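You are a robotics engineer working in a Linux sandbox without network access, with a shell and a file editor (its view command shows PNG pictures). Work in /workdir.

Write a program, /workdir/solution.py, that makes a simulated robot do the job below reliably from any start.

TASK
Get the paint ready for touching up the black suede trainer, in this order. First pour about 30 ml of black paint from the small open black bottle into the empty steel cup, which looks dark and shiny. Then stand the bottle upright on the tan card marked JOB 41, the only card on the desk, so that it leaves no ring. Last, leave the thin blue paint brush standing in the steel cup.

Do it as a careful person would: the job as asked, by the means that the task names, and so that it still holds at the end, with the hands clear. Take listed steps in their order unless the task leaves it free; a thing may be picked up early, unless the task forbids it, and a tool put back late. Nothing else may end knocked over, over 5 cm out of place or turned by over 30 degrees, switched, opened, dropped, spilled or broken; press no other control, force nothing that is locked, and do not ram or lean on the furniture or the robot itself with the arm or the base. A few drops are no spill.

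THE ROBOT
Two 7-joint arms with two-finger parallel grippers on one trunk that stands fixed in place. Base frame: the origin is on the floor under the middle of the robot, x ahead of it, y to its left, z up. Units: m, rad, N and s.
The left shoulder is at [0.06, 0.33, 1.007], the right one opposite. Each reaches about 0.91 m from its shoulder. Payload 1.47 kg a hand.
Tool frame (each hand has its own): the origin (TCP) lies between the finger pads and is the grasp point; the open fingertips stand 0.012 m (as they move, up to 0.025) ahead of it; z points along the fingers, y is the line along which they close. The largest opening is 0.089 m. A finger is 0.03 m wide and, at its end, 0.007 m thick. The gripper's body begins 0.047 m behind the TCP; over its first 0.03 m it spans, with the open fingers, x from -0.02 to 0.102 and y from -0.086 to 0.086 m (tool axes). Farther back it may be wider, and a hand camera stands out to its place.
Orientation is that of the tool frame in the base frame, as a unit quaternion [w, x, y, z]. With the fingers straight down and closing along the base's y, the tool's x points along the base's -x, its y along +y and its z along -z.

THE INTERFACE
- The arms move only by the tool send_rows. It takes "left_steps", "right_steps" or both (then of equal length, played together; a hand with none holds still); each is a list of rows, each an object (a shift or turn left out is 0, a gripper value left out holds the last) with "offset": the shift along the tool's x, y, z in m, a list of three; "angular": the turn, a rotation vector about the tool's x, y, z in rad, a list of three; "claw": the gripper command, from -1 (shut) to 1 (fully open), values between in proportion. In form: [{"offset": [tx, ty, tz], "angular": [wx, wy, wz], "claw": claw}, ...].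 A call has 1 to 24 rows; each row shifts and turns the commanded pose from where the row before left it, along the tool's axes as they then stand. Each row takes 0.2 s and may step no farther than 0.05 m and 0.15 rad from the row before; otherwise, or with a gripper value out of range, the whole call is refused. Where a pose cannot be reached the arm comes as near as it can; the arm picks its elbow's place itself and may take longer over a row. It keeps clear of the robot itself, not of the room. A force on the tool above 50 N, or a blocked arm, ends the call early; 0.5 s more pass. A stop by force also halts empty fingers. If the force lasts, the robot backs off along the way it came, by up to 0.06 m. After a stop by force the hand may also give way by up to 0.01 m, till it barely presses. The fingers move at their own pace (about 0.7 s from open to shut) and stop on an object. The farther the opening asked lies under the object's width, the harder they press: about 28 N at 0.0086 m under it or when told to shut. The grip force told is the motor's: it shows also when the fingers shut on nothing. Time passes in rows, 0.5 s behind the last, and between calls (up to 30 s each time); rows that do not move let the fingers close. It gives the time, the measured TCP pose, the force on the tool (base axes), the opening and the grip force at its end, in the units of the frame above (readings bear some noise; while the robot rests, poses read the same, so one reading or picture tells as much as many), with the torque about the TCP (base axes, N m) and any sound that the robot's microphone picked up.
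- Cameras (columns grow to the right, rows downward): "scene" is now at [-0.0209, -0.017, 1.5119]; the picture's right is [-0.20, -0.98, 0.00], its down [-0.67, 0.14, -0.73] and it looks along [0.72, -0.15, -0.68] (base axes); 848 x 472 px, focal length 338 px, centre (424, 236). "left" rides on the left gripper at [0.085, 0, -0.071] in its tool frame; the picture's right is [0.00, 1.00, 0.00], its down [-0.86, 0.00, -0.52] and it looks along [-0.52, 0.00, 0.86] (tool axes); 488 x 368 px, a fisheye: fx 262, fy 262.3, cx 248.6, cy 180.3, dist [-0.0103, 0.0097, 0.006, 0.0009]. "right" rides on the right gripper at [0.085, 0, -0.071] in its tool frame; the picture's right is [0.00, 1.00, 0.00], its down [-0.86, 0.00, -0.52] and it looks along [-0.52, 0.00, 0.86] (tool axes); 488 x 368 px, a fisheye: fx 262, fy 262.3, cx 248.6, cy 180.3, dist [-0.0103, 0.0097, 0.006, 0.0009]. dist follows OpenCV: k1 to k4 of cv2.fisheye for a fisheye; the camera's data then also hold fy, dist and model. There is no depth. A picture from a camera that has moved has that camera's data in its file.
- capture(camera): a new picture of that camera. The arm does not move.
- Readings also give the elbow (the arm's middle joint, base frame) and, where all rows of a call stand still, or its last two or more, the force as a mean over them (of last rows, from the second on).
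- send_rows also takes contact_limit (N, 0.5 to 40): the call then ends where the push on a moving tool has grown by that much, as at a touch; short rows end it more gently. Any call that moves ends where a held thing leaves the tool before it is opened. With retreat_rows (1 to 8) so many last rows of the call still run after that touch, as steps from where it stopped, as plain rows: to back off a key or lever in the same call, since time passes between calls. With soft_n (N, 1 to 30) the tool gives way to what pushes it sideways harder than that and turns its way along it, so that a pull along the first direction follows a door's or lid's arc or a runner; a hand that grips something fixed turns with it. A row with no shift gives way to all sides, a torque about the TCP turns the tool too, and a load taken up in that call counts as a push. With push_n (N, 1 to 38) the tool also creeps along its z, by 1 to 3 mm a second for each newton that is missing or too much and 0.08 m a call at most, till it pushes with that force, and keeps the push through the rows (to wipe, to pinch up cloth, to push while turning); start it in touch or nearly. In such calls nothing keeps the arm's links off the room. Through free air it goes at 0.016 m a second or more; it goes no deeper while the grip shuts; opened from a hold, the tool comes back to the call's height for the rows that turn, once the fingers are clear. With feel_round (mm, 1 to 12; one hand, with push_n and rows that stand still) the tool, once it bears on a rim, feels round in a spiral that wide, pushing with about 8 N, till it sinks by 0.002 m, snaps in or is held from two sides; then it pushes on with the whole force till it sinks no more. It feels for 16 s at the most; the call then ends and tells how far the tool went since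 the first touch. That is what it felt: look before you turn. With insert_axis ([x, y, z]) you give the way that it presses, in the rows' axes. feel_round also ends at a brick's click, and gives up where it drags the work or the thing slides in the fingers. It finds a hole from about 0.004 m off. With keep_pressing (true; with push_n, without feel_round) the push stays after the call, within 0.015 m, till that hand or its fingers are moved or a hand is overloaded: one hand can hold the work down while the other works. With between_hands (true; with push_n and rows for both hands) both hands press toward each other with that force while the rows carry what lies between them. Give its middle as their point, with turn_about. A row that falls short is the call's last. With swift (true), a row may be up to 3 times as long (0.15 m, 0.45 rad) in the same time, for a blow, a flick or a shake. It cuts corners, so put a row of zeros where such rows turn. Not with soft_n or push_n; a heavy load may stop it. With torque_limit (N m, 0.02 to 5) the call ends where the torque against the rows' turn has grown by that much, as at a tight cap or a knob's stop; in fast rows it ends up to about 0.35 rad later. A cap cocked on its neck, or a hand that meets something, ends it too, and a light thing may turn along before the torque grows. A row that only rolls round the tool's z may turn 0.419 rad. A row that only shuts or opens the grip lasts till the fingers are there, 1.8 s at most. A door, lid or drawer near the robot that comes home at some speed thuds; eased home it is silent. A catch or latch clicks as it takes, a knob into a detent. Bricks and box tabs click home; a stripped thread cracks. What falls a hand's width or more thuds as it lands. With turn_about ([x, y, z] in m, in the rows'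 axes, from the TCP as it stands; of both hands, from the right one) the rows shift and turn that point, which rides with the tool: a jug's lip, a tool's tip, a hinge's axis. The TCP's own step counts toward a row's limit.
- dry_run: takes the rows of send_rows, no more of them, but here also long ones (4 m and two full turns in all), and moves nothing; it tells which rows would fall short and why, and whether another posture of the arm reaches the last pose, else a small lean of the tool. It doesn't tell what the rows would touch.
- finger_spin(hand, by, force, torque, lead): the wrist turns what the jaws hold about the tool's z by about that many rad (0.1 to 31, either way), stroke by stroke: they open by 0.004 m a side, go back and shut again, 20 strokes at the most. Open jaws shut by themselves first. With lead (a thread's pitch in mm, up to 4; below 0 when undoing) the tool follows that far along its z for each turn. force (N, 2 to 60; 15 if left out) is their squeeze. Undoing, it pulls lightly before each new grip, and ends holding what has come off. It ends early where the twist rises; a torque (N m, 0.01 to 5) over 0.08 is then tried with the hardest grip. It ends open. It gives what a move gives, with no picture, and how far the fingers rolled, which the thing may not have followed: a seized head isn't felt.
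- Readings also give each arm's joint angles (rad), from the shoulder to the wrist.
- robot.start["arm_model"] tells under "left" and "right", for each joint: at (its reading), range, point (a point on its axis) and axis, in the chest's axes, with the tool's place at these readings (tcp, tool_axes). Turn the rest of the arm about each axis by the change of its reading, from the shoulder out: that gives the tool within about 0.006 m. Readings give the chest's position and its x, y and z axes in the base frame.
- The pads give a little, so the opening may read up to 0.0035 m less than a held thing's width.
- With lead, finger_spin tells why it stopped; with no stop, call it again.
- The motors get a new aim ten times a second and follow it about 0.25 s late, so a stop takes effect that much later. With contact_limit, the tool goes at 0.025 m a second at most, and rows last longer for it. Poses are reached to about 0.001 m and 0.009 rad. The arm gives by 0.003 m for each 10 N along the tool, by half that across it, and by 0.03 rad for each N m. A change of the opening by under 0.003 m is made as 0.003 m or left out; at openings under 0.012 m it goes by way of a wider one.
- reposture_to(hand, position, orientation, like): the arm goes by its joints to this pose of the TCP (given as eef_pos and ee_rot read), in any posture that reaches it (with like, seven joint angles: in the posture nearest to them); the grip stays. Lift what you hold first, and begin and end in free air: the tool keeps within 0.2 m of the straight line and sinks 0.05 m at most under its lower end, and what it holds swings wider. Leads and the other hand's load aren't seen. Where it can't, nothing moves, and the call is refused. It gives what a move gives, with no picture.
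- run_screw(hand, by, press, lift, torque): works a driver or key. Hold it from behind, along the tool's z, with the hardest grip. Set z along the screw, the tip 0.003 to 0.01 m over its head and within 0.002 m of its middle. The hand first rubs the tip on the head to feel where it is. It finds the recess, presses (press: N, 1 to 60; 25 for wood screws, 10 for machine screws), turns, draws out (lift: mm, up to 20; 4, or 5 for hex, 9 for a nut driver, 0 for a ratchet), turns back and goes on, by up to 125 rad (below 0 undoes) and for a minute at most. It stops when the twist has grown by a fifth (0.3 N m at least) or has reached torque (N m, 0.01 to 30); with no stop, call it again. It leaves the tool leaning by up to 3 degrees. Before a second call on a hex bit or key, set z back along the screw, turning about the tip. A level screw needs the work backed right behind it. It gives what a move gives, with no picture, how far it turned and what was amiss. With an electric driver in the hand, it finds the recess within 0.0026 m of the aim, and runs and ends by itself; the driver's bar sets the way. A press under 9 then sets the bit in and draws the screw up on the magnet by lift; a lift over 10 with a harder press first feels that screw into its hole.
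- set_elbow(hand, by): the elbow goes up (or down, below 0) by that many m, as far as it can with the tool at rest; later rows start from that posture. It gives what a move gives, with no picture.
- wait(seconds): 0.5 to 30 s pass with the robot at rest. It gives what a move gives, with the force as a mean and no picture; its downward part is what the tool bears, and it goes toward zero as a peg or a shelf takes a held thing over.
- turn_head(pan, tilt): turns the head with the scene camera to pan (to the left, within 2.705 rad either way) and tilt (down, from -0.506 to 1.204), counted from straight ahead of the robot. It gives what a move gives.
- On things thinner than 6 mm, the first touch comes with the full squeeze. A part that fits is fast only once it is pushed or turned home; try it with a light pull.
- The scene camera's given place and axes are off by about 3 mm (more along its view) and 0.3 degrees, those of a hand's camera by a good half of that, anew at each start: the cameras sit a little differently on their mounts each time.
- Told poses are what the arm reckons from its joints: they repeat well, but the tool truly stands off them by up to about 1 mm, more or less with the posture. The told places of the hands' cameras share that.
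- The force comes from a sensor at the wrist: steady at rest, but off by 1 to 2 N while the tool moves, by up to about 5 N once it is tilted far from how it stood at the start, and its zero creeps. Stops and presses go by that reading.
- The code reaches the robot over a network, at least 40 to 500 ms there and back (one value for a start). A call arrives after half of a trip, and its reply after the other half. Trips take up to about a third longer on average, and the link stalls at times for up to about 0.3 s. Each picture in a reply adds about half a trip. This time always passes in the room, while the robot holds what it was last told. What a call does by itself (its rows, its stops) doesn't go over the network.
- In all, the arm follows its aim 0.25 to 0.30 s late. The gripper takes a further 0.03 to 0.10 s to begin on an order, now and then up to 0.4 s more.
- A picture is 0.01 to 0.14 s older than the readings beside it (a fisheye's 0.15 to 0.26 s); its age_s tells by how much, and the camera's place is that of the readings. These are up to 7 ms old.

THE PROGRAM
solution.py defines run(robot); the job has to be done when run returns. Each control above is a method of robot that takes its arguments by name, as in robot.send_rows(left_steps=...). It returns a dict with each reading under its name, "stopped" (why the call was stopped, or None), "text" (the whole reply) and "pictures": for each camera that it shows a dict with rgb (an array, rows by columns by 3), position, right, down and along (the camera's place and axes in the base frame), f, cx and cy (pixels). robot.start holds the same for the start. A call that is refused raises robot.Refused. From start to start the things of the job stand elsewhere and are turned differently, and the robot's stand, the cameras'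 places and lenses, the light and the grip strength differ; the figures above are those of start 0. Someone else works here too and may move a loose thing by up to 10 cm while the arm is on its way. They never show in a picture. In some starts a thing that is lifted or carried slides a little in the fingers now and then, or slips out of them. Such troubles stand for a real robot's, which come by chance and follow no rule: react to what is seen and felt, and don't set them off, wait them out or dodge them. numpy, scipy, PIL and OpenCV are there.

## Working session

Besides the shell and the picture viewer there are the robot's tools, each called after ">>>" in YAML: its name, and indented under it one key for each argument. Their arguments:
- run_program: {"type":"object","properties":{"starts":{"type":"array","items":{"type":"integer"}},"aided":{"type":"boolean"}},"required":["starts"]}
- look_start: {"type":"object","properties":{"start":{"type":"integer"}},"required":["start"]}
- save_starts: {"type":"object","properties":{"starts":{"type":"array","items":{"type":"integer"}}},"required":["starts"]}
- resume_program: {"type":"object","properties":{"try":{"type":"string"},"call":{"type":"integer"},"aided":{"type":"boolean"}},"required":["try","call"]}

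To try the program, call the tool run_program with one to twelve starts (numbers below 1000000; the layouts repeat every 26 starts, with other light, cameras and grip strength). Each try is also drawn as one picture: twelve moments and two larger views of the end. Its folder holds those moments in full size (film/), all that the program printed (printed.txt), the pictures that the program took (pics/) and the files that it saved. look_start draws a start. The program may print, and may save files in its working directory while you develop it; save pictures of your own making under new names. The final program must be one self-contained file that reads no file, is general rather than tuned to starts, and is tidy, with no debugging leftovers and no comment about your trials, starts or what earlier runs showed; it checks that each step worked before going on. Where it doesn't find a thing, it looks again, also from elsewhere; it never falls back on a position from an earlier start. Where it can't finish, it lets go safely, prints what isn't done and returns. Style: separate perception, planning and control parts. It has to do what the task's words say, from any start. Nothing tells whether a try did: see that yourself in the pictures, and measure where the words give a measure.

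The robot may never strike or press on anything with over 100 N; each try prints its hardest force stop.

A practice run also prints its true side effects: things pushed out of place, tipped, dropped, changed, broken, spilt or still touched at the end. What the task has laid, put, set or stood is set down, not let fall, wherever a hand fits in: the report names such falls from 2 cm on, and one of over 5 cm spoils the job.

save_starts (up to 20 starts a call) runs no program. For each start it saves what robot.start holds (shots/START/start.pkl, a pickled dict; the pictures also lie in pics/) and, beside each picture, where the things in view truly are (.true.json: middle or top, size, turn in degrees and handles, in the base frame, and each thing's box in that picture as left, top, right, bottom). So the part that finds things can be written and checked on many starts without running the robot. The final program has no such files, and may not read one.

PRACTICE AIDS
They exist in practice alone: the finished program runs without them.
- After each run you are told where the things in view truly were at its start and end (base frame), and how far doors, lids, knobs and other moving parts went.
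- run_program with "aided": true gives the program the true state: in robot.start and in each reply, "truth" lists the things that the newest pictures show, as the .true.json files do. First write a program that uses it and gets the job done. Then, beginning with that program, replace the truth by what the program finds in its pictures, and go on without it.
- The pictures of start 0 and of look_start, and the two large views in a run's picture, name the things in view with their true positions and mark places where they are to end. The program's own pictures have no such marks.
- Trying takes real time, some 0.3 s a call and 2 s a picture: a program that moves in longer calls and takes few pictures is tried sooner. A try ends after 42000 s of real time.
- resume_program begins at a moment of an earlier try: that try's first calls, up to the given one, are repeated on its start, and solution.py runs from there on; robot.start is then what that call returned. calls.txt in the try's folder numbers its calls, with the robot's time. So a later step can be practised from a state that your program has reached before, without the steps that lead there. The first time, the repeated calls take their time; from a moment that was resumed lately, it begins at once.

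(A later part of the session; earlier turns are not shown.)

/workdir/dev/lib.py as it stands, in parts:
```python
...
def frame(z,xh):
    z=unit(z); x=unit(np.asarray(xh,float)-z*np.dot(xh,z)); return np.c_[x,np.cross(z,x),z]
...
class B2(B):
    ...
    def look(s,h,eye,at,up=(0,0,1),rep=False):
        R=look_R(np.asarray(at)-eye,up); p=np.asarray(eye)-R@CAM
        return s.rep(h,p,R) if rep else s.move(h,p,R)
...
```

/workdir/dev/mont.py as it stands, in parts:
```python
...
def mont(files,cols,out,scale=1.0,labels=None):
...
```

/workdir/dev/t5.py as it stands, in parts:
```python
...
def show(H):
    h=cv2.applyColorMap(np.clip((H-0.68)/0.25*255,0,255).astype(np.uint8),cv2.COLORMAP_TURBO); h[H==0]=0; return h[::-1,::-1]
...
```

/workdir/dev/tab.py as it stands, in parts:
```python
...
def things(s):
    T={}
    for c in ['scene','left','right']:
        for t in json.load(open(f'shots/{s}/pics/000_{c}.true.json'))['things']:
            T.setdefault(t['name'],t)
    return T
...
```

View /workdir/dev/m.png

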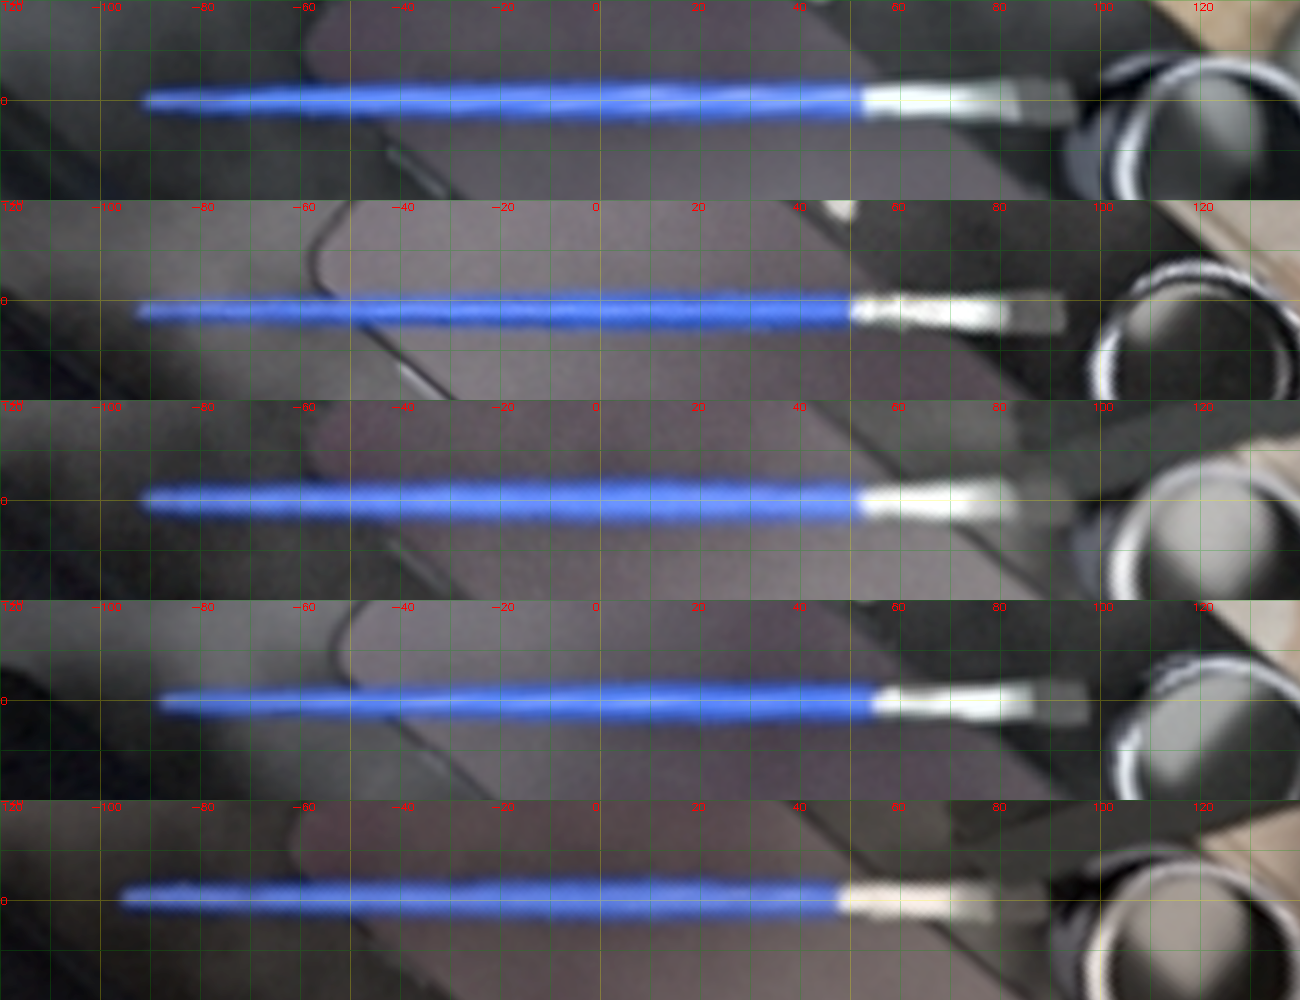

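```bash
mkdir -p /workdir/src; cd /workdir; cat > src/a_head.py <<'E'
"""Pour 30 ml of paint into the steel cup, stand the bottle on the card, put the brush in the cup.

Three parts follow the shared sizes and geometry: perception (pictures to places and levels),
planning (places to checked paths) and control (paths to robot calls, and the job's steps).
"""
from dataclasses import dataclass, field
from itertools import product

import cv2
import numpy as np
from scipy import ndimage
from scipy.spatial.transform import Rotation

# ======================================================================================
# Sizes of the things and of the hand (m, ml), and shared geometry
# ======================================================================================

BOTTLE_RADIUS, BOTTLE_HEIGHT, BOTTLE_SHOULDER = 0.024, 0.074, 0.051
MOUTH_RADIUS, LIP_RADIUS = 0.0158, 0.0182
CUP_RADIUS, CUP_HEIGHT, RIM_RADIUS = 0.027, 0.092, 0.0255
CARD_SIZE, CARD_THICKNESS = np.array([0.110, 0.075]), 0.002
BRUSH_LENGTH, HANDLE_LENGTH, BRUSH_RADIUS = 0.185, 0.143, 0.0035
WANTED_ML = 30.0

FULL_OPENING = 0.0888
CAMERA_AT = np.array([0.085, 0.0, -0.071])
CAMERA_PITCH = np.radians(31.1)
HANDS = ("left", "right")
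UP = np.array([0.0, 0.0, 1.0])


class Trouble(Exception):
    """A step did not work; the text says what is wrong."""


def unit(v):
    v = np.asarray(v, float)
    return v / np.maximum(np.linalg.norm(v, axis=-1, keepdims=True), 1e-12)


def level(heading):
    """Level unit vector(s) with this heading."""
    return np.stack([np.cos(heading), np.sin(heading), np.zeros_like(heading)], -1)


def heading_of(v):
    return float(np.arctan2(v[1], v[0]))


def at_height(point, z):
    return np.array([point[0], point[1], z])


def gap(a, b):
    """Level distance between two points."""
    return float(np.hypot(a[0] - b[0], a[1] - b[1]))


def turn(vector):
    return Rotation.from_rotvec(vector).as_matrix()


def circle(count):
    return level(np.arange(count) * 2 * np.pi / count)


@dataclass
class Pose:
    """Place and axes (columns) of a tool in the base frame."""
    p: np.ndarray
    R: np.ndarray

    def world(self, local):
        return self.p + np.asarray(local) @ self.R.T

    def local(self, world):
        return (np.asarray(world) - self.p) @ self.R

    def shifted(self, by):
        return Pose(self.p + by, self.R)

    def raised_to(self, z):
        return Pose(at_height(self.p, max(z, self.p[2])), self.R)

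    def turn_to(self, other):
        """Rotation vector, in this pose's axes, that leads to the other's axes."""
        return Rotation.from_matrix(self.R.T @ other.R).as_rotvec()

    def toward(self, other, share):
        return Pose(self.p + share * (other.p - self.p), self.R @ turn(share * self.turn_to(other)))

    @staticmethod
    def holding(local, world, R):
        """The pose with axes R that brings a point riding on the tool to a place."""
        return Pose(np.asarray(world) - R @ local, R)


def aimed(heading, pitch):
    """Tool axes: fingers along heading and pitched down, closing level, the camera on top."""
    ahead = level(heading)
    z = ahead * np.cos(pitch) - UP * np.sin(pitch)
    x = ahead * np.sin(pitch) + UP * np.cos(pitch)
    return np.column_stack([x, np.cross(z, x), z])


def fingertip_reach(opening):
    """How far the fingertips stand ahead of the TCP."""
    return float(np.interp(opening, [0.02, 0.048, 0.07, FULL_OPENING], [0.025, 0.023, 0.018, 0.012]))


def knuckle_span(opening):
    return 0.057 + 0.33 * opening


E
cat > src/b_perception.py <<'E'
# ======================================================================================
# Perception
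# ======================================================================================

def box_points(xs, ys, zs):
    return np.array(list(product(*(np.linspace(*span, 4) for span in (xs, ys, zs)))))


def hand_parts(opening):
    """Point sets, in tool axes, whose outlines hide the scene from the hand's own camera."""
    half, tip = opening / 2, fingertip_reach(opening)
    parts = [box_points((-0.03, 0.034), (-0.056, 0.056), (-0.075, -0.049))]
    for side in (-1, 1):
        parts.append(box_points((-0.016, 0.016), (side * (half - 0.002), side * (half + 0.012)), (-0.03, tip + 0.002)))
        parts.append(np.vstack([
            box_points((-0.016, 0.016), (side * (half - 0.002), side * (half + 0.02)), (-0.04, -0.02)),
            box_points((-0.01, 0.01), (side * 0.02, side * knuckle_span(opening)), (-0.07, -0.048))]))
    return parts


class View:
    """One picture of a hand's fisheye camera, with the tool's pose at that moment."""

    def __init__(self, picture, tool, hiding):
        self.rgb = np.asarray(picture["rgb"], np.float32)
        self.tool = tool
        self.eye = np.array(picture["position"], float)
        self.axes = np.array([picture[name] for name in ("right", "down", "along")], float)
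        self.focal = np.array([picture["f"], picture["fy"]])
        self.centre = np.array([picture["cx"], picture["cy"]])
        self.dist = np.array(picture["dist"], float)
        self.shade = np.log(cv2.GaussianBlur(self.rgb.mean(2), (0, 0), 0.7) + 8)
        height, width = self.shade.shape
        self.clear = np.zeros((height, width), np.float32)
        cv2.circle(self.clear, tuple(int(c) for c in self.centre), int(1.07 * self.focal[0]), 1, -1)
        self.clear[:2] = self.clear[-2:] = self.clear[:, :2] = self.clear[:, -2:] = 0
        for part in hiding:
            cv2.fillConvexPoly(self.clear, cv2.convexHull(self.project(tool.world(part)).astype(np.int32)), 0)

    def _bend(self, angle):
        return 1 + np.polyval(self.dist[::-1], angle * angle) * angle * angle

    def project(self, points):
        v = (points - self.eye) @ self.axes.T
        off = np.hypot(v[..., 0], v[..., 1]) + 1e-9
        angle = np.arctan2(off, v[..., 2])
        return v[..., :2] * (angle * self._bend(angle) / off)[..., None] * self.focal + self.centre

    def rays(self, pixels):
        x = (pixels - self.centre) / self.focal
        bent = np.linalg.norm(x, axis=-1, keepdims=True) + 1e-9
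        angle = bent
        for _ in range(6):
            angle = bent / self._bend(angle)
        return np.concatenate([x * np.sin(angle) / bent, np.cos(angle)], -1) @ self.axes

    def on_plane(self, pixels, z):
        """Where the rays through these pixels meet the level plane at z."""
        rays = self.rays(pixels)
        return self.eye + rays * (self.eye[2] - z) / np.maximum(-rays[..., 2:], 0.05)

    def sample(self, image, points):
        """The image's values at a 2-d array of points, and where nothing of the hand hides them."""
        pixels = self.project(points).astype(np.float32)
        return (cv2.remap(image, pixels, None, cv2.INTER_LINEAR),
                cv2.remap(self.clear, pixels, None, cv2.INTER_LINEAR) > 0.99)


def plane_grid(low, high, z, step):
    xs, ys = np.meshgrid(np.arange(low[0], high[0], step), np.arange(low[1], high[1], step), indexing="ij")
    return np.dstack([xs, ys, np.full_like(xs, z)])


# ---- The desk and what stands on it, by stereo between overlapping views ----

def halved(view):
    return cv2.resize(np.dstack([view.shade, view.clear]), None, fx=0.5, fy=0.5, interpolation=cv2.INTER_AREA)


def stereo_points(view, partners):
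    """The point seen at each pixel of the halved picture, and where that is trustworthy."""
    def local_mean(image):
        return cv2.GaussianBlur(image, (0, 0), 1.6)

    def spread(image, mean):
        return np.sqrt(np.maximum(local_mean(image * image) - mean * mean, 0) + 0.008 ** 2)

    def slopes(stride):
        us, vs = ((np.arange(n // stride) * stride + (stride - 1) / 2) * 2 + 0.5 for n in (width, height))
        rays = view.rays(np.dstack(np.meshgrid(us, vs)))
        return rays / np.maximum(-rays[..., 2:], 0.2), rays[..., 2] < -0.35

    own = halved(view)
    height, width = own.shape[:2]
    a = own[..., 0].copy()
    mean_a = local_mean(a)
    spread_a = spread(a, mean_a)
    others = [halved(partner) for partner in partners]
    step = 0.055
    nearness = np.arange(1 / (view.eye[2] + 0.05), 1 / 0.17, step)
    coarse = slopes(4)[0]
    fit = np.zeros((len(nearness), height, width), np.float32)
    for layer, near in enumerate(nearness):
        scores = []
        for partner, image in zip(partners, others):
            pixels = ((partner.project(view.eye + coarse / near) - 0.5) / 2).astype(np.float32)
            warped = cv2.remap(image, cv2.resize(pixels, (width, height)), None, cv2.INTER_LINEAR)
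            b = warped[..., 0].copy()
            mean_b = local_mean(b)
            alike = (local_mean(a * b) - mean_a * mean_b) / (spread_a * spread(b, mean_b))
            alike -= np.clip(np.abs(mean_a - mean_b) - 0.25, 0, 1)
            scores.append(np.where(warped[..., 1] > 0.99, np.maximum(alike, 0), np.float32(0.2)))
        score = (np.sum(scores, 0) - 0.7 * np.min(scores, 0)) / (len(scores) - 0.7)
        fit[layer] = 0.5 * (score + cv2.GaussianBlur(score, (0, 0), 2.5))
    best = np.clip(fit.argmax(0), 1, len(nearness) - 2)
    before, peak, after = (np.take_along_axis(fit, best[None] + k, 0)[0] for k in (-1, 0, 1))
    near = nearness[best] + step * np.clip(0.5 * (after - before) / np.maximum(2 * peak - before - after, 1e-4), -1, 1)
    fine, downward = slopes(1)
    return view.eye + fine / near[..., None], downward & (own[..., 1] > 0.99) & (peak > 0.4)


def point_cloud(views):
    """Surface points on which at least three views agree and through which few others look."""
    maps = []
    for view in views:
        nearest = sorted(views, key=lambda other: np.linalg.norm(other.eye - view.eye))
        maps.append(stereo_points(view, nearest[1:5]))
    cloud = []
    for view, (points, good) in zip(views, maps):
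        points = points[good & (points[..., 2] > 0.4)]
        agree, deny = np.zeros(len(points)), np.zeros(len(points))
        for other, (seen, known) in zip(views, maps):
            if other is not view:
                pixels = np.rint((other.project(points) - 0.5) / 2).astype(int)
                col, row = np.clip(pixels, 0, np.array(known.shape[::-1]) - 1).T
                rise = np.where(known[row, col], seen[row, col, 2] - points[:, 2], np.inf)
                agree += np.abs(rise) < 0.008
                deny += rise < -0.025
        cloud.append(points[(agree >= 2) & (agree >= deny)])
    return np.vstack(cloud)


class DeskMap:
    """The desk's height, where its top is, and how high things stand on or beside it."""
    LOW, HIGH, CELL, LAYERS = np.array([0.05, -0.8]), np.array([1.25, 0.8]), 0.005, 80

    def __init__(self, views):
        cloud = point_cloud(views)
        cloud = cloud[((cloud[:, :2] > self.LOW) & (cloud[:, :2] < self.HIGH - self.CELL)).all(1)]
        if len(cloud) < 5000:
            raise Trouble("the desk was not seen")
        counts, edges = np.histogram(cloud[:, 2], np.arange(0.4, 1.1, 0.004))
        self.z = edges[counts.argmax()] + 0.002
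        for _ in range(3):
            self.z = float(np.median(cloud[np.abs(cloud[:, 2] - self.z) < 0.006, 2]))
        self.grid = plane_grid(self.LOW + self.CELL / 2, self.HIGH, self.z, self.CELL)
        cloud = cloud[cloud[:, 2] > self.z - 0.012]
        layers = np.clip(np.rint((cloud[:, 2] - self.z) / self.CELL), 0, self.LAYERS - 1).astype(int)
        hits = np.zeros(self.grid.shape[:2] + (self.LAYERS,), np.float32)
        np.add.at(hits, (*self.cells(cloud), layers), 1)
        solid = (hits > 0) & (ndimage.uniform_filter(hits, 3, mode="constant") * 27 >= 8)
        self.seen = solid.any(2)
        top = np.where(self.seen, (self.LAYERS - 1 - solid[..., ::-1].argmax(2)) * self.CELL, 0)
        self.height = ndimage.grey_closing(top, 3)
        self.top = self._outline(views)

    def cells(self, points):
        index = ((points[..., :2] - self.LOW) / self.CELL).astype(int)
        return tuple(np.moveaxis(np.clip(index, 0, np.array(self.grid.shape[:2]) - 1), -1, 0))

    def _outline(self, views):
        """The top is the convex stretch around the connected cells seen at the desk's height."""
        labels, _ = ndimage.label(ndimage.binary_opening(self.seen & (self.height < 0.012), iterations=2))
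        sizes = np.bincount(labels.ravel())
        sizes[0] = 0
        hull = cv2.convexHull(np.argwhere(labels == sizes.argmax())[:, ::-1].astype(np.int32))
        return cv2.fillConvexPoly(np.zeros(self.seen.shape, np.uint8), hull, 1) > 0

    def erase(self, point, radius):
        """Take out a loose thing that is tracked on its own."""
        self.height[np.linalg.norm(self.grid[..., :2] - point[:2], axis=2) < radius] = 0


# ---- The cup's rim and the bottle's mouth ----

@dataclass(frozen=True)
class Ring:
    """A round opening: a bright line (a steel rim) or the edge of a dark hole."""
    radius: float
    height: float
    bright_line: bool

    def strength(self, shade_at, width):
        """How much a spot looks like the ring; shade_at(d) gives the shade d farther out."""
        inner, outer = shade_at(-width), shade_at(width)
        if self.bright_line:
            return shade_at(0.0) - 0.75 * np.maximum(inner, outer) - 0.25 * np.minimum(inner, outer)
        return 0.6 * (outer - inner)


CUP_RIM = Ring(RIM_RADIUS, CUP_HEIGHT, True)
BOTTLE_MOUTH = Ring(MOUTH_RADIUS, BOTTLE_HEIGHT, False)


def ring_scores(view, ring, grid, step):
    """For each cell of a level grid, how well the ring fits around it, and whether that shows."""
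    def moved(image, by):
        shift = np.float32([[1, 0, by[1] / step], [0, 1, by[0] / step]])
        return cv2.warpAffine(image, shift, image.shape[::-1], flags=cv2.INTER_LINEAR | cv2.WARP_INVERSE_MAP)

    shade, clear = view.sample(view.shade, grid)
    clear = ndimage.minimum_filter(clear, 5).astype(np.float32)
    total, count = 0, 0
    directions = circle(20)
    for out in directions:
        shown = moved(clear, out * ring.radius)
        strength = ring.strength(lambda d: moved(shade, out * (ring.radius + d)), 0.0035)
        total = total + shown * np.tanh(strength / 0.15)
        count = count + shown
    score = total / np.maximum(count, 0.8 * len(directions))
    if not ring.bright_line:
        size = int(2.2 * ring.radius / step)
        score *= np.clip((np.log(110.0) - cv2.blur(shade, (size, size))) / 0.6, 0, 1)
    return score, count > 0.7 * len(directions)


def search_ring(views, ring, desk, near=None, within=0.13):
    """The likeliest centres of the ring over the desk, best first, each with its score."""
    step = 0.002
    low, high = (desk.LOW, desk.HIGH) if near is None else (near[:2] - within - 0.04, near[:2] + within + 0.04)
    grid = plane_grid(low, high, desk.z + ring.height, step)
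    total, count = 0, 0
    for view in views:
        score, shown = ring_scores(view, ring, grid, step)
        shown &= np.linalg.norm(grid[..., :2] - view.eye[:2], axis=2) < 1.2 * (view.eye[2] - grid[..., 2])
        total = total + shown * (ndimage.maximum_filter(score, 3) if len(views) > 1 else score)
        count = count + shown
    score = total / (count + (0.1 if len(views) == 1 else 1.0))
    score *= ndimage.binary_dilation(desk.top, iterations=12)[desk.cells(grid)]
    if near is not None:
        score *= np.linalg.norm(grid[..., :2] - near[:2], axis=2) < within
    peaks = np.argwhere((score == ndimage.maximum_filter(score, 15)) & (score > 0.2))
    return sorted(((grid[i, j], float(score[i, j])) for i, j in peaks), key=lambda peak: -peak[1])[:4]


def fit_ring(view, ring, centre, axes=np.eye(3), slack=0.004):
    """The ring's exact centre and radius in its plane, and the share of it that was seen."""
    directions = circle(60)
    offsets = np.arange(-slack, slack, 0.0002)
    radius, share = ring.radius, 0.0
    for _ in range(3):
        width = max(0.001, 2.0 * np.linalg.norm(view.eye - centre) / view.focal[0]) + 0.0008 * ring.bright_line
        radii = radius + offsets

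        def spokes(d):
            return view.sample(view.shade, centre + (directions @ axes.T)[:, None] * (radii + d)[None, :, None])

        strength = ring.strength(lambda d: spokes(d)[0], width)
        strength = ndimage.gaussian_filter(strength, (0.7, 1.5), mode=("wrap", "nearest"))
        found = radii[strength.argmax(1)]
        usable = (spokes(0.0)[1].mean(1) > 0.9) & (strength.max(1) > 0.04)
        if usable.sum() < 15:
            return centre, radius, 0.0
        model = np.column_stack([directions[:, :2], np.ones(len(directions))])
        fit = np.array([0.0, 0.0, np.median(found[usable])])
        for scale in (0.003, 0.002, 0.001, 0.0006, 0.0005):
            weight = usable / (1 + ((model @ fit - found) / scale) ** 2)
            fit = np.linalg.lstsq(model * weight[:, None], found * weight, rcond=None)[0]
        centre, radius = centre + axes[:, :2] @ fit[:2], fit[2]
        share = float(np.mean(usable & (np.abs(model @ fit - found) < 0.0005 + width / 4)))
    return centre, radius, share


def find_ring(view, ring, desk, near, within=0.13):
    """The foot of the thing with this ring, from one near view; None where it does not show."""
    for centre, score in search_ring([view], ring, desk, near, within):
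        centre, radius, share = fit_ring(view, ring, centre)
        if score > 0.35 and share > 0.55 and abs(radius - ring.radius) < 0.002:
            return at_height(centre, desk.z)
    return None


# ---- The card ----

@dataclass
class Card:
    centre: np.ndarray
    heading: float

    def margin(self, point):
        """How far a point lies inside the card's nearest edge."""
        along, across = level(np.array([self.heading, self.heading + np.pi / 2])) @ (point - self.centre)
        return float(np.min(CARD_SIZE / 2 - np.abs([along, across])))


def cards_in(view, desk):
    """Tan, card-sized rectangles that lie alone on the dark desk."""
    red, green, blue = np.moveaxis(cv2.GaussianBlur(view.rgb, (0, 0), 0.8), 2, 0)
    tan = (red > 70) & (red > 1.22 * blue) & (green > 1.06 * blue) & (red > 0.98 * green) & (red < 1.45 * green)
    tan = cv2.morphologyEx((tan * view.clear).astype(np.uint8), cv2.MORPH_OPEN, np.ones((3, 3), np.uint8))
    cards = []
    for outline in cv2.findContours(tan, cv2.RETR_EXTERNAL, cv2.CHAIN_APPROX_NONE)[0]:
        if len(outline) < 50:
            continue
        points = view.on_plane(outline[:, 0].astype(float), desk.z + CARD_THICKNESS)[:, :2].astype(np.float32)
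        (x, y), size, angle = cv2.minAreaRect(points)
        card = Card(np.array([x, y, desk.z + CARD_THICKNESS]), np.radians(angle + 90 * (size[0] < size[1])))
        if np.abs(np.sort(size)[::-1] - CARD_SIZE).max() > 0.011 or cv2.contourArea(points) < 0.85 * np.prod(size):
            continue
        inside = view.sample(view.shade, (card.centre + 0.025 * circle(24))[None])[0]
        around, shown = view.sample(view.shade, (card.centre + 0.08 * circle(24))[None])
        if np.median(inside) - np.median(around[shown] if shown.any() else inside) > 0.4:
            cards.append(card)
    return cards


def agreed(sightings, place, within):
    """The sighting in the middle of the largest group of near ones; None if there is none."""
    def support(one):
        return sum(max(0.0, 1 - gap(place(one), place(other)) / within) for other in sightings)
    return max(sightings, key=support, default=None)


def find_card(views, desk):
    return agreed([card for view in views for card in cards_in(view, desk)], lambda card: card.centre, 0.02)


# ---- The brush ----

@dataclass
class Brush:
    """The brush's line: the end of its handle and the way from there to its bristles."""
    butt: np.ndarray
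    way: np.ndarray

    def at(self, distance):
        return self.butt + distance * self.way


def blue_mask(view):
    red, green, blue = np.moveaxis(cv2.GaussianBlur(view.rgb, (0, 0), 0.6), 2, 0)
    return (blue > 1.45 * red + 6) & (blue > 1.25 * green + 6) & (blue > 45) & (view.clear > 0)


def blue_strokes(view):
    """The pixels of each connected blue patch."""
    mask = blue_mask(view)
    count, labels = cv2.connectedComponents(cv2.dilate(mask.astype(np.uint8), np.ones((3, 3), np.uint8)))
    patches = (np.argwhere((labels == k) & mask)[:, ::-1].astype(float) for k in range(1, count))
    return [patch for patch in patches if len(patch) > 25]


def brushes_in(view, z):
    """Thin blue handles at height z; the bright ferrule tells which end has the bristles."""
    found = []
    for pixels in blue_strokes(view):
        points = view.on_plane(pixels, z)
        middle = points.mean(0)
        _, spread, axes = np.linalg.svd(points - middle, full_matrices=False)
        way = unit(at_height(axes[0], 0.0))
        start, end = np.percentile((points - middle) @ way, [0.3, 99.7])
        if not 0.1 < end - start < HANDLE_LENGTH + 0.025 or spread[1] / np.sqrt(len(points)) > 0.004:
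            continue
        beyond = np.arange(0.006, 0.03, 0.002)[None, :, None] * np.array([-1, 1])[:, None, None]
        shade, shown = view.sample(view.shade, middle + (np.array([start, end])[:, None, None] + beyond) * way)
        ends = np.median(shade, 1)
        if shown.all() and abs(ends[1] - ends[0]) > 0.2:
            way, end = (way, end) if ends[1] > ends[0] else (-way, -start)
            found.append(Brush(middle + (end - HANDLE_LENGTH) * way, way))
    return found


def find_brush(views, z):
    return agreed([brush for view in views for brush in brushes_in(view, z)], lambda brush: brush.at(0.1), 0.02)


E
cat > dev/sol.py <<'E'
import glob,json,cv2,numpy as np,sys,types
S=types.ModuleType('S'); sys.modules['S']=S
for f in sorted(glob.glob('/workdir/src/*.py')): exec(compile(open(f).read(),f,'exec'),S.__dict__)
M=np.array([[0,1,0],[-0.8562,0,-0.5165],[-0.5165,0,0.8562]])
def load(png,opening=0.0888,extra=[]):
    d=json.load(open(png[:-4]+'.json')); d['rgb']=cv2.imread(png)[...,::-1].copy()
    R=np.array([d['right'],d['down'],d['along']]).T@M; R=S.Rotation.from_matrix(R).as_matrix()
    v=S.View(d,S.Pose(np.array(d['position'])-R@S.CAMERA_AT,R),S.hand_parts(opening)+extra); v.name=png; return v
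def files(run): return sorted(glob.glob(run+'/pics/*.png'),key=lambda f:(int(f.split('/')[-1].split('_')[0]),f))[3:]
def views(run,**k): return [load(f,**k) for f in files(run)]
np.set_printoptions(precision=4,suppress=True,linewidth=200)
E
cat > dev/t9.py <<'E'
import sys,time,pickle; sys.path.insert(0,'dev')
from sol import *; from tab import things; from mont import mont
mm=lambda v:np.round(np.array(v)*1000,1).tolist()
for s in [13, 15, 23, 20, 17, 22]:
    V=views(f'runs/008_start{s}')[:16]; T=things(s); t=time.time(); D=S.DeskMap(V); pickle.dump(D.__dict__,open(f'dev/desk{s}.pkl','wb')); t1=time.time()-t
    print(s,'z',round(D.z,4),'t',round(t1,1))
    for n,r in [('black paint bottle',S.BOTTLE_MOUTH),('steel cup',S.CUP_RIM)]:
        t=time.time(); print('  ',n,[(mm(c[:2]-T[n]['centre'][:2]),round(k,2)) for c,k in S.search_ring(V,r,D)],round(time.time()-t,1))
    cs=[c for v in V for c in S.cards_in(v,D)]; c=S.find_card(V,D); print('   card',len(cs),mm(c.centre-T['job board']['centre']),round(np.degrees(c.heading)-T['job board']['yaw']),max(S.gap(x.centre,c.centre) for x in cs))
    bs=[c for v in V for c in S.brushes_in(v,D.z+0.008)]; b=S.find_brush(V,D.z+0.008); print('   brush',len(bs),mm(b.at(0.0925)-T['paint brush']['centre']),round(np.degrees(S.heading_of(b.way))-T['paint brush']['yaw'],1),max(S.gap(x.butt,b.butt) for x in bs))
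ims=[]
for v in [V[0],load('runs/005_start0/pics/017_left.png',0.0476)]:
    im=v.rgb[...,::-1].astype(np.uint8); im[v.clear==0,2]=200; ims.append(im)
ims.append(cv2.resize((np.dstack([D.top*100,D.seen*80,np.clip(D.height*1500,0,255)])).astype(np.uint8)[::-1,::-1],None,fx=1.5,fy=1.5))
mont(ims,3,'dev/m.png',1)
E
python3 dev/t9.py
```

```text
13 z 0.7 t 7.3
   black paint bottle [([-1.0, -425.0], 0.49), ([89.0, -463.0], 0.49), ([197.0, -785.0], 0.48), ([199.0, -785.0], 0.48)] 2.0
   steel cup [([1.0, -2.0], 0.37), ([1.0, 0.0], 0.37)] 2.5
   card 15 [-0.2, -0.1, 1.0] -91 0.011419341854261645
   brush 12 [2.0, 2.6, -4.0] -0.3 0.0027441030656986374
15 z 0.7021 t 7.3
   black paint bottle [([282.0, -306.0], 0.58), ([182.0, -378.0], 0.53), ([-36.0, -440.0], 0.46), ([358.0, -368.0], 0.39)] 2.1
   steel cup [([1.0, -3.0], 0.64), ([1.0, -1.0], 0.64), ([-37.0, 145.0], 0.23)] 2.5
   card 14 [1.1, -0.6, 3.1] 270 0.002700551466315265
   brush 4 [2.3, -0.2, -1.9] -0.0 0.0019540188191299623
23 z 0.7048 t 7.5
   black paint bottle [([-80.0, -438.0], 0.51), ([120.0, -734.0], 0.45), ([20.0, -466.0], 0.44), ([174.0, -736.0], 0.44)] 2.1
   steel cup [] 2.4
   card 13 [1.9, 3.4, 5.8] 269 0.011951908944977807
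   brush 10 [3.7, 2.6, 0.8] 0.0 0.0054366569603800045
20 z 0.6963 t 7.8
   black paint bottle [([385.0, -278.0], 0.57), ([67.0, -402.0], 0.48), ([291.0, -348.0], 0.44), ([367.0, -324.0], 0.42)] 2.1
   steel cup [([-1.0, 2.0], 0.4), ([-1.0, 4.0], 0.4), ([-1.0, 6.0], 0.4), ([1.0, 2.0], 0.4)] 2.5
   card 7 [2.2, 3.8, -2.7] -91 0.010241383846669524
   brush 4 [2.8, 5.5, -7.7] -0.2 0.0025168175900058365
17 z 0.7 t 7.6
   black paint bottle [([-267.0, -299.0], 0.48), ([33.0, -477.0], 0.46), ([199.0, -715.0], 0.46), ([-71.0, -447.0], 0.45)] 2.1
   steel cup [([-2.0, 0.0], 0.51), ([-2.0, 2.0], 0.51), ([0.0, 0.0], 0.51), ([0.0, 2.0], 0.51)] 2.6
   card 8 [-0.1, -0.8, 1.0] 270 0.0008997420382173366
   brush 8 [2.0, 0.5, -4.0] -0.6 0.004310214817348654
22 z 0.6973 t 8.1
   black paint bottle [([370.0, -299.0], 0.6), ([276.0, -353.0], 0.57), ([440.0, -345.0], 0.44), ([56.0, -549.0], 0.44)] 2.2
   steel cup [([2.0, 1.0], 0.62)] 2.5
   card 15 [3.6, -0.3, -1.7] 90 0.005248332137276727
   brush 7 [3.9, 3.8, -6.7] -0.4 0.005652033785098043
```

View /workdir/dev/m.png

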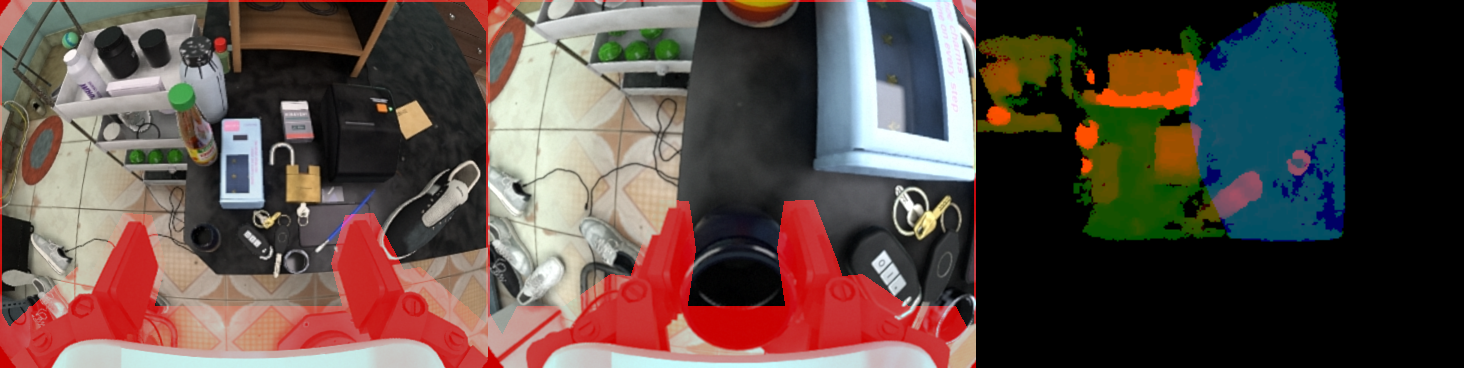

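```bash
cd /workdir && ls . src dev runs && cat src/a_head.py
```

```text
.:
dev
pics
runs
shots
solution.py
src
start0

dev:
base.py
c13.npy
c15.npy
c17.npy
c20.npy
c22.npy
c23.npy
cam.py
desk13.pkl
desk15.pkl
desk17.pkl
desk20.pkl
desk22.pkl
desk23.pkl
kin.py
lib.py
m.png
mont.py
mp.py
sol.py
t1.py
t2.py
t3.py
t4.py
t5.py
t6.py
t7.py
t8.py
t9.py
tab.py

runs:
002_start1
004_start0
005_start0
006_start7
007_start1
007_start13
007_start15
007_start23
007_start4
007_start6
008_start13
008_start15
008_start17
008_start20
008_start22
008_start23

src:
a_head.py
b_perception.py
"""Pour 30 ml of paint into the steel cup, stand the bottle on the card, put the brush in the cup.

Three parts follow the shared sizes and geometry: perception (pictures to places and levels),
planning (places to checked paths) and control (paths to robot calls, and the job's steps).
"""
from dataclasses import dataclass, field
from itertools import product

import cv2
import numpy as np
from scipy import ndimage
from scipy.spatial.transform import Rotation

# ======================================================================================
# Sizes of the things and of the hand (m, ml), and shared geometry
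# ======================================================================================

BOTTLE_RADIUS, BOTTLE_HEIGHT, BOTTLE_SHOULDER = 0.024, 0.074, 0.051
MOUTH_RADIUS, LIP_RADIUS = 0.0158, 0.0182
CUP_RADIUS, CUP_HEIGHT, RIM_RADIUS = 0.027, 0.092, 0.0255
CARD_SIZE, CARD_THICKNESS = np.array([0.110, 0.075]), 0.002
BRUSH_LENGTH, HANDLE_LENGTH, BRUSH_RADIUS = 0.185, 0.143, 0.0035
WANTED_ML = 30.0

FULL_OPENING = 0.0888
CAMERA_AT = np.array([0.085, 0.0, -0.071])
CAMERA_PITCH = np.radians(31.1)
HANDS = ("left", "right")
UP = np.array([0.0, 0.0, 1.0])


class Trouble(Exception):
    """A step did not work; the text says what is wrong."""


def unit(v):
    v = np.asarray(v, float)
    return v / np.maximum(np.linalg.norm(v, axis=-1, keepdims=True), 1e-12)


def level(heading):
    """Level unit vector(s) with this heading."""
    return np.stack([np.cos(heading), np.sin(heading), np.zeros_like(heading)], -1)


def heading_of(v):
    return float(np.arctan2(v[1], v[0]))


def at_height(point, z):
    return np.array([point[0], point[1], z])


def gap(a, b):
    """Level distance between two points."""
    return float(np.hypot(a[0] - b[0], a[1] - b[1]))


def turn(vector):
    return Rotation.from_rotvec(vector).as_matrix()


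def circle(count):
    return level(np.arange(count) * 2 * np.pi / count)


@dataclass
class Pose:
    """Place and axes (columns) of a tool in the base frame."""
    p: np.ndarray
    R: np.ndarray

    def world(self, local):
        return self.p + np.asarray(local) @ self.R.T

    def local(self, world):
        return (np.asarray(world) - self.p) @ self.R

    def shifted(self, by):
        return Pose(self.p + by, self.R)

    def raised_to(self, z):
        return Pose(at_height(self.p, max(z, self.p[2])), self.R)

    def turn_to(self, other):
        """Rotation vector, in this pose's axes, that leads to the other's axes."""
        return Rotation.from_matrix(self.R.T @ other.R).as_rotvec()

    def toward(self, other, share):
        return Pose(self.p + share * (other.p - self.p), self.R @ turn(share * self.turn_to(other)))

    @staticmethod
    def holding(local, world, R):
        """The pose with axes R that brings a point riding on the tool to a place."""
        return Pose(np.asarray(world) - R @ local, R)


def aimed(heading, pitch):
    """Tool axes: fingers along heading and pitched down, closing level, the camera on top."""
    ahead = level(heading)
    z = ahead * np.cos(pitch) - UP * np.sin(pitch)
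    x = ahead * np.sin(pitch) + UP * np.cos(pitch)
    return np.column_stack([x, np.cross(z, x), z])


def fingertip_reach(opening):
    """How far the fingertips stand ahead of the TCP."""
    return float(np.interp(opening, [0.02, 0.048, 0.07, FULL_OPENING], [0.025, 0.023, 0.018, 0.012]))


def knuckle_span(opening):
    return 0.057 + 0.33 * opening
```

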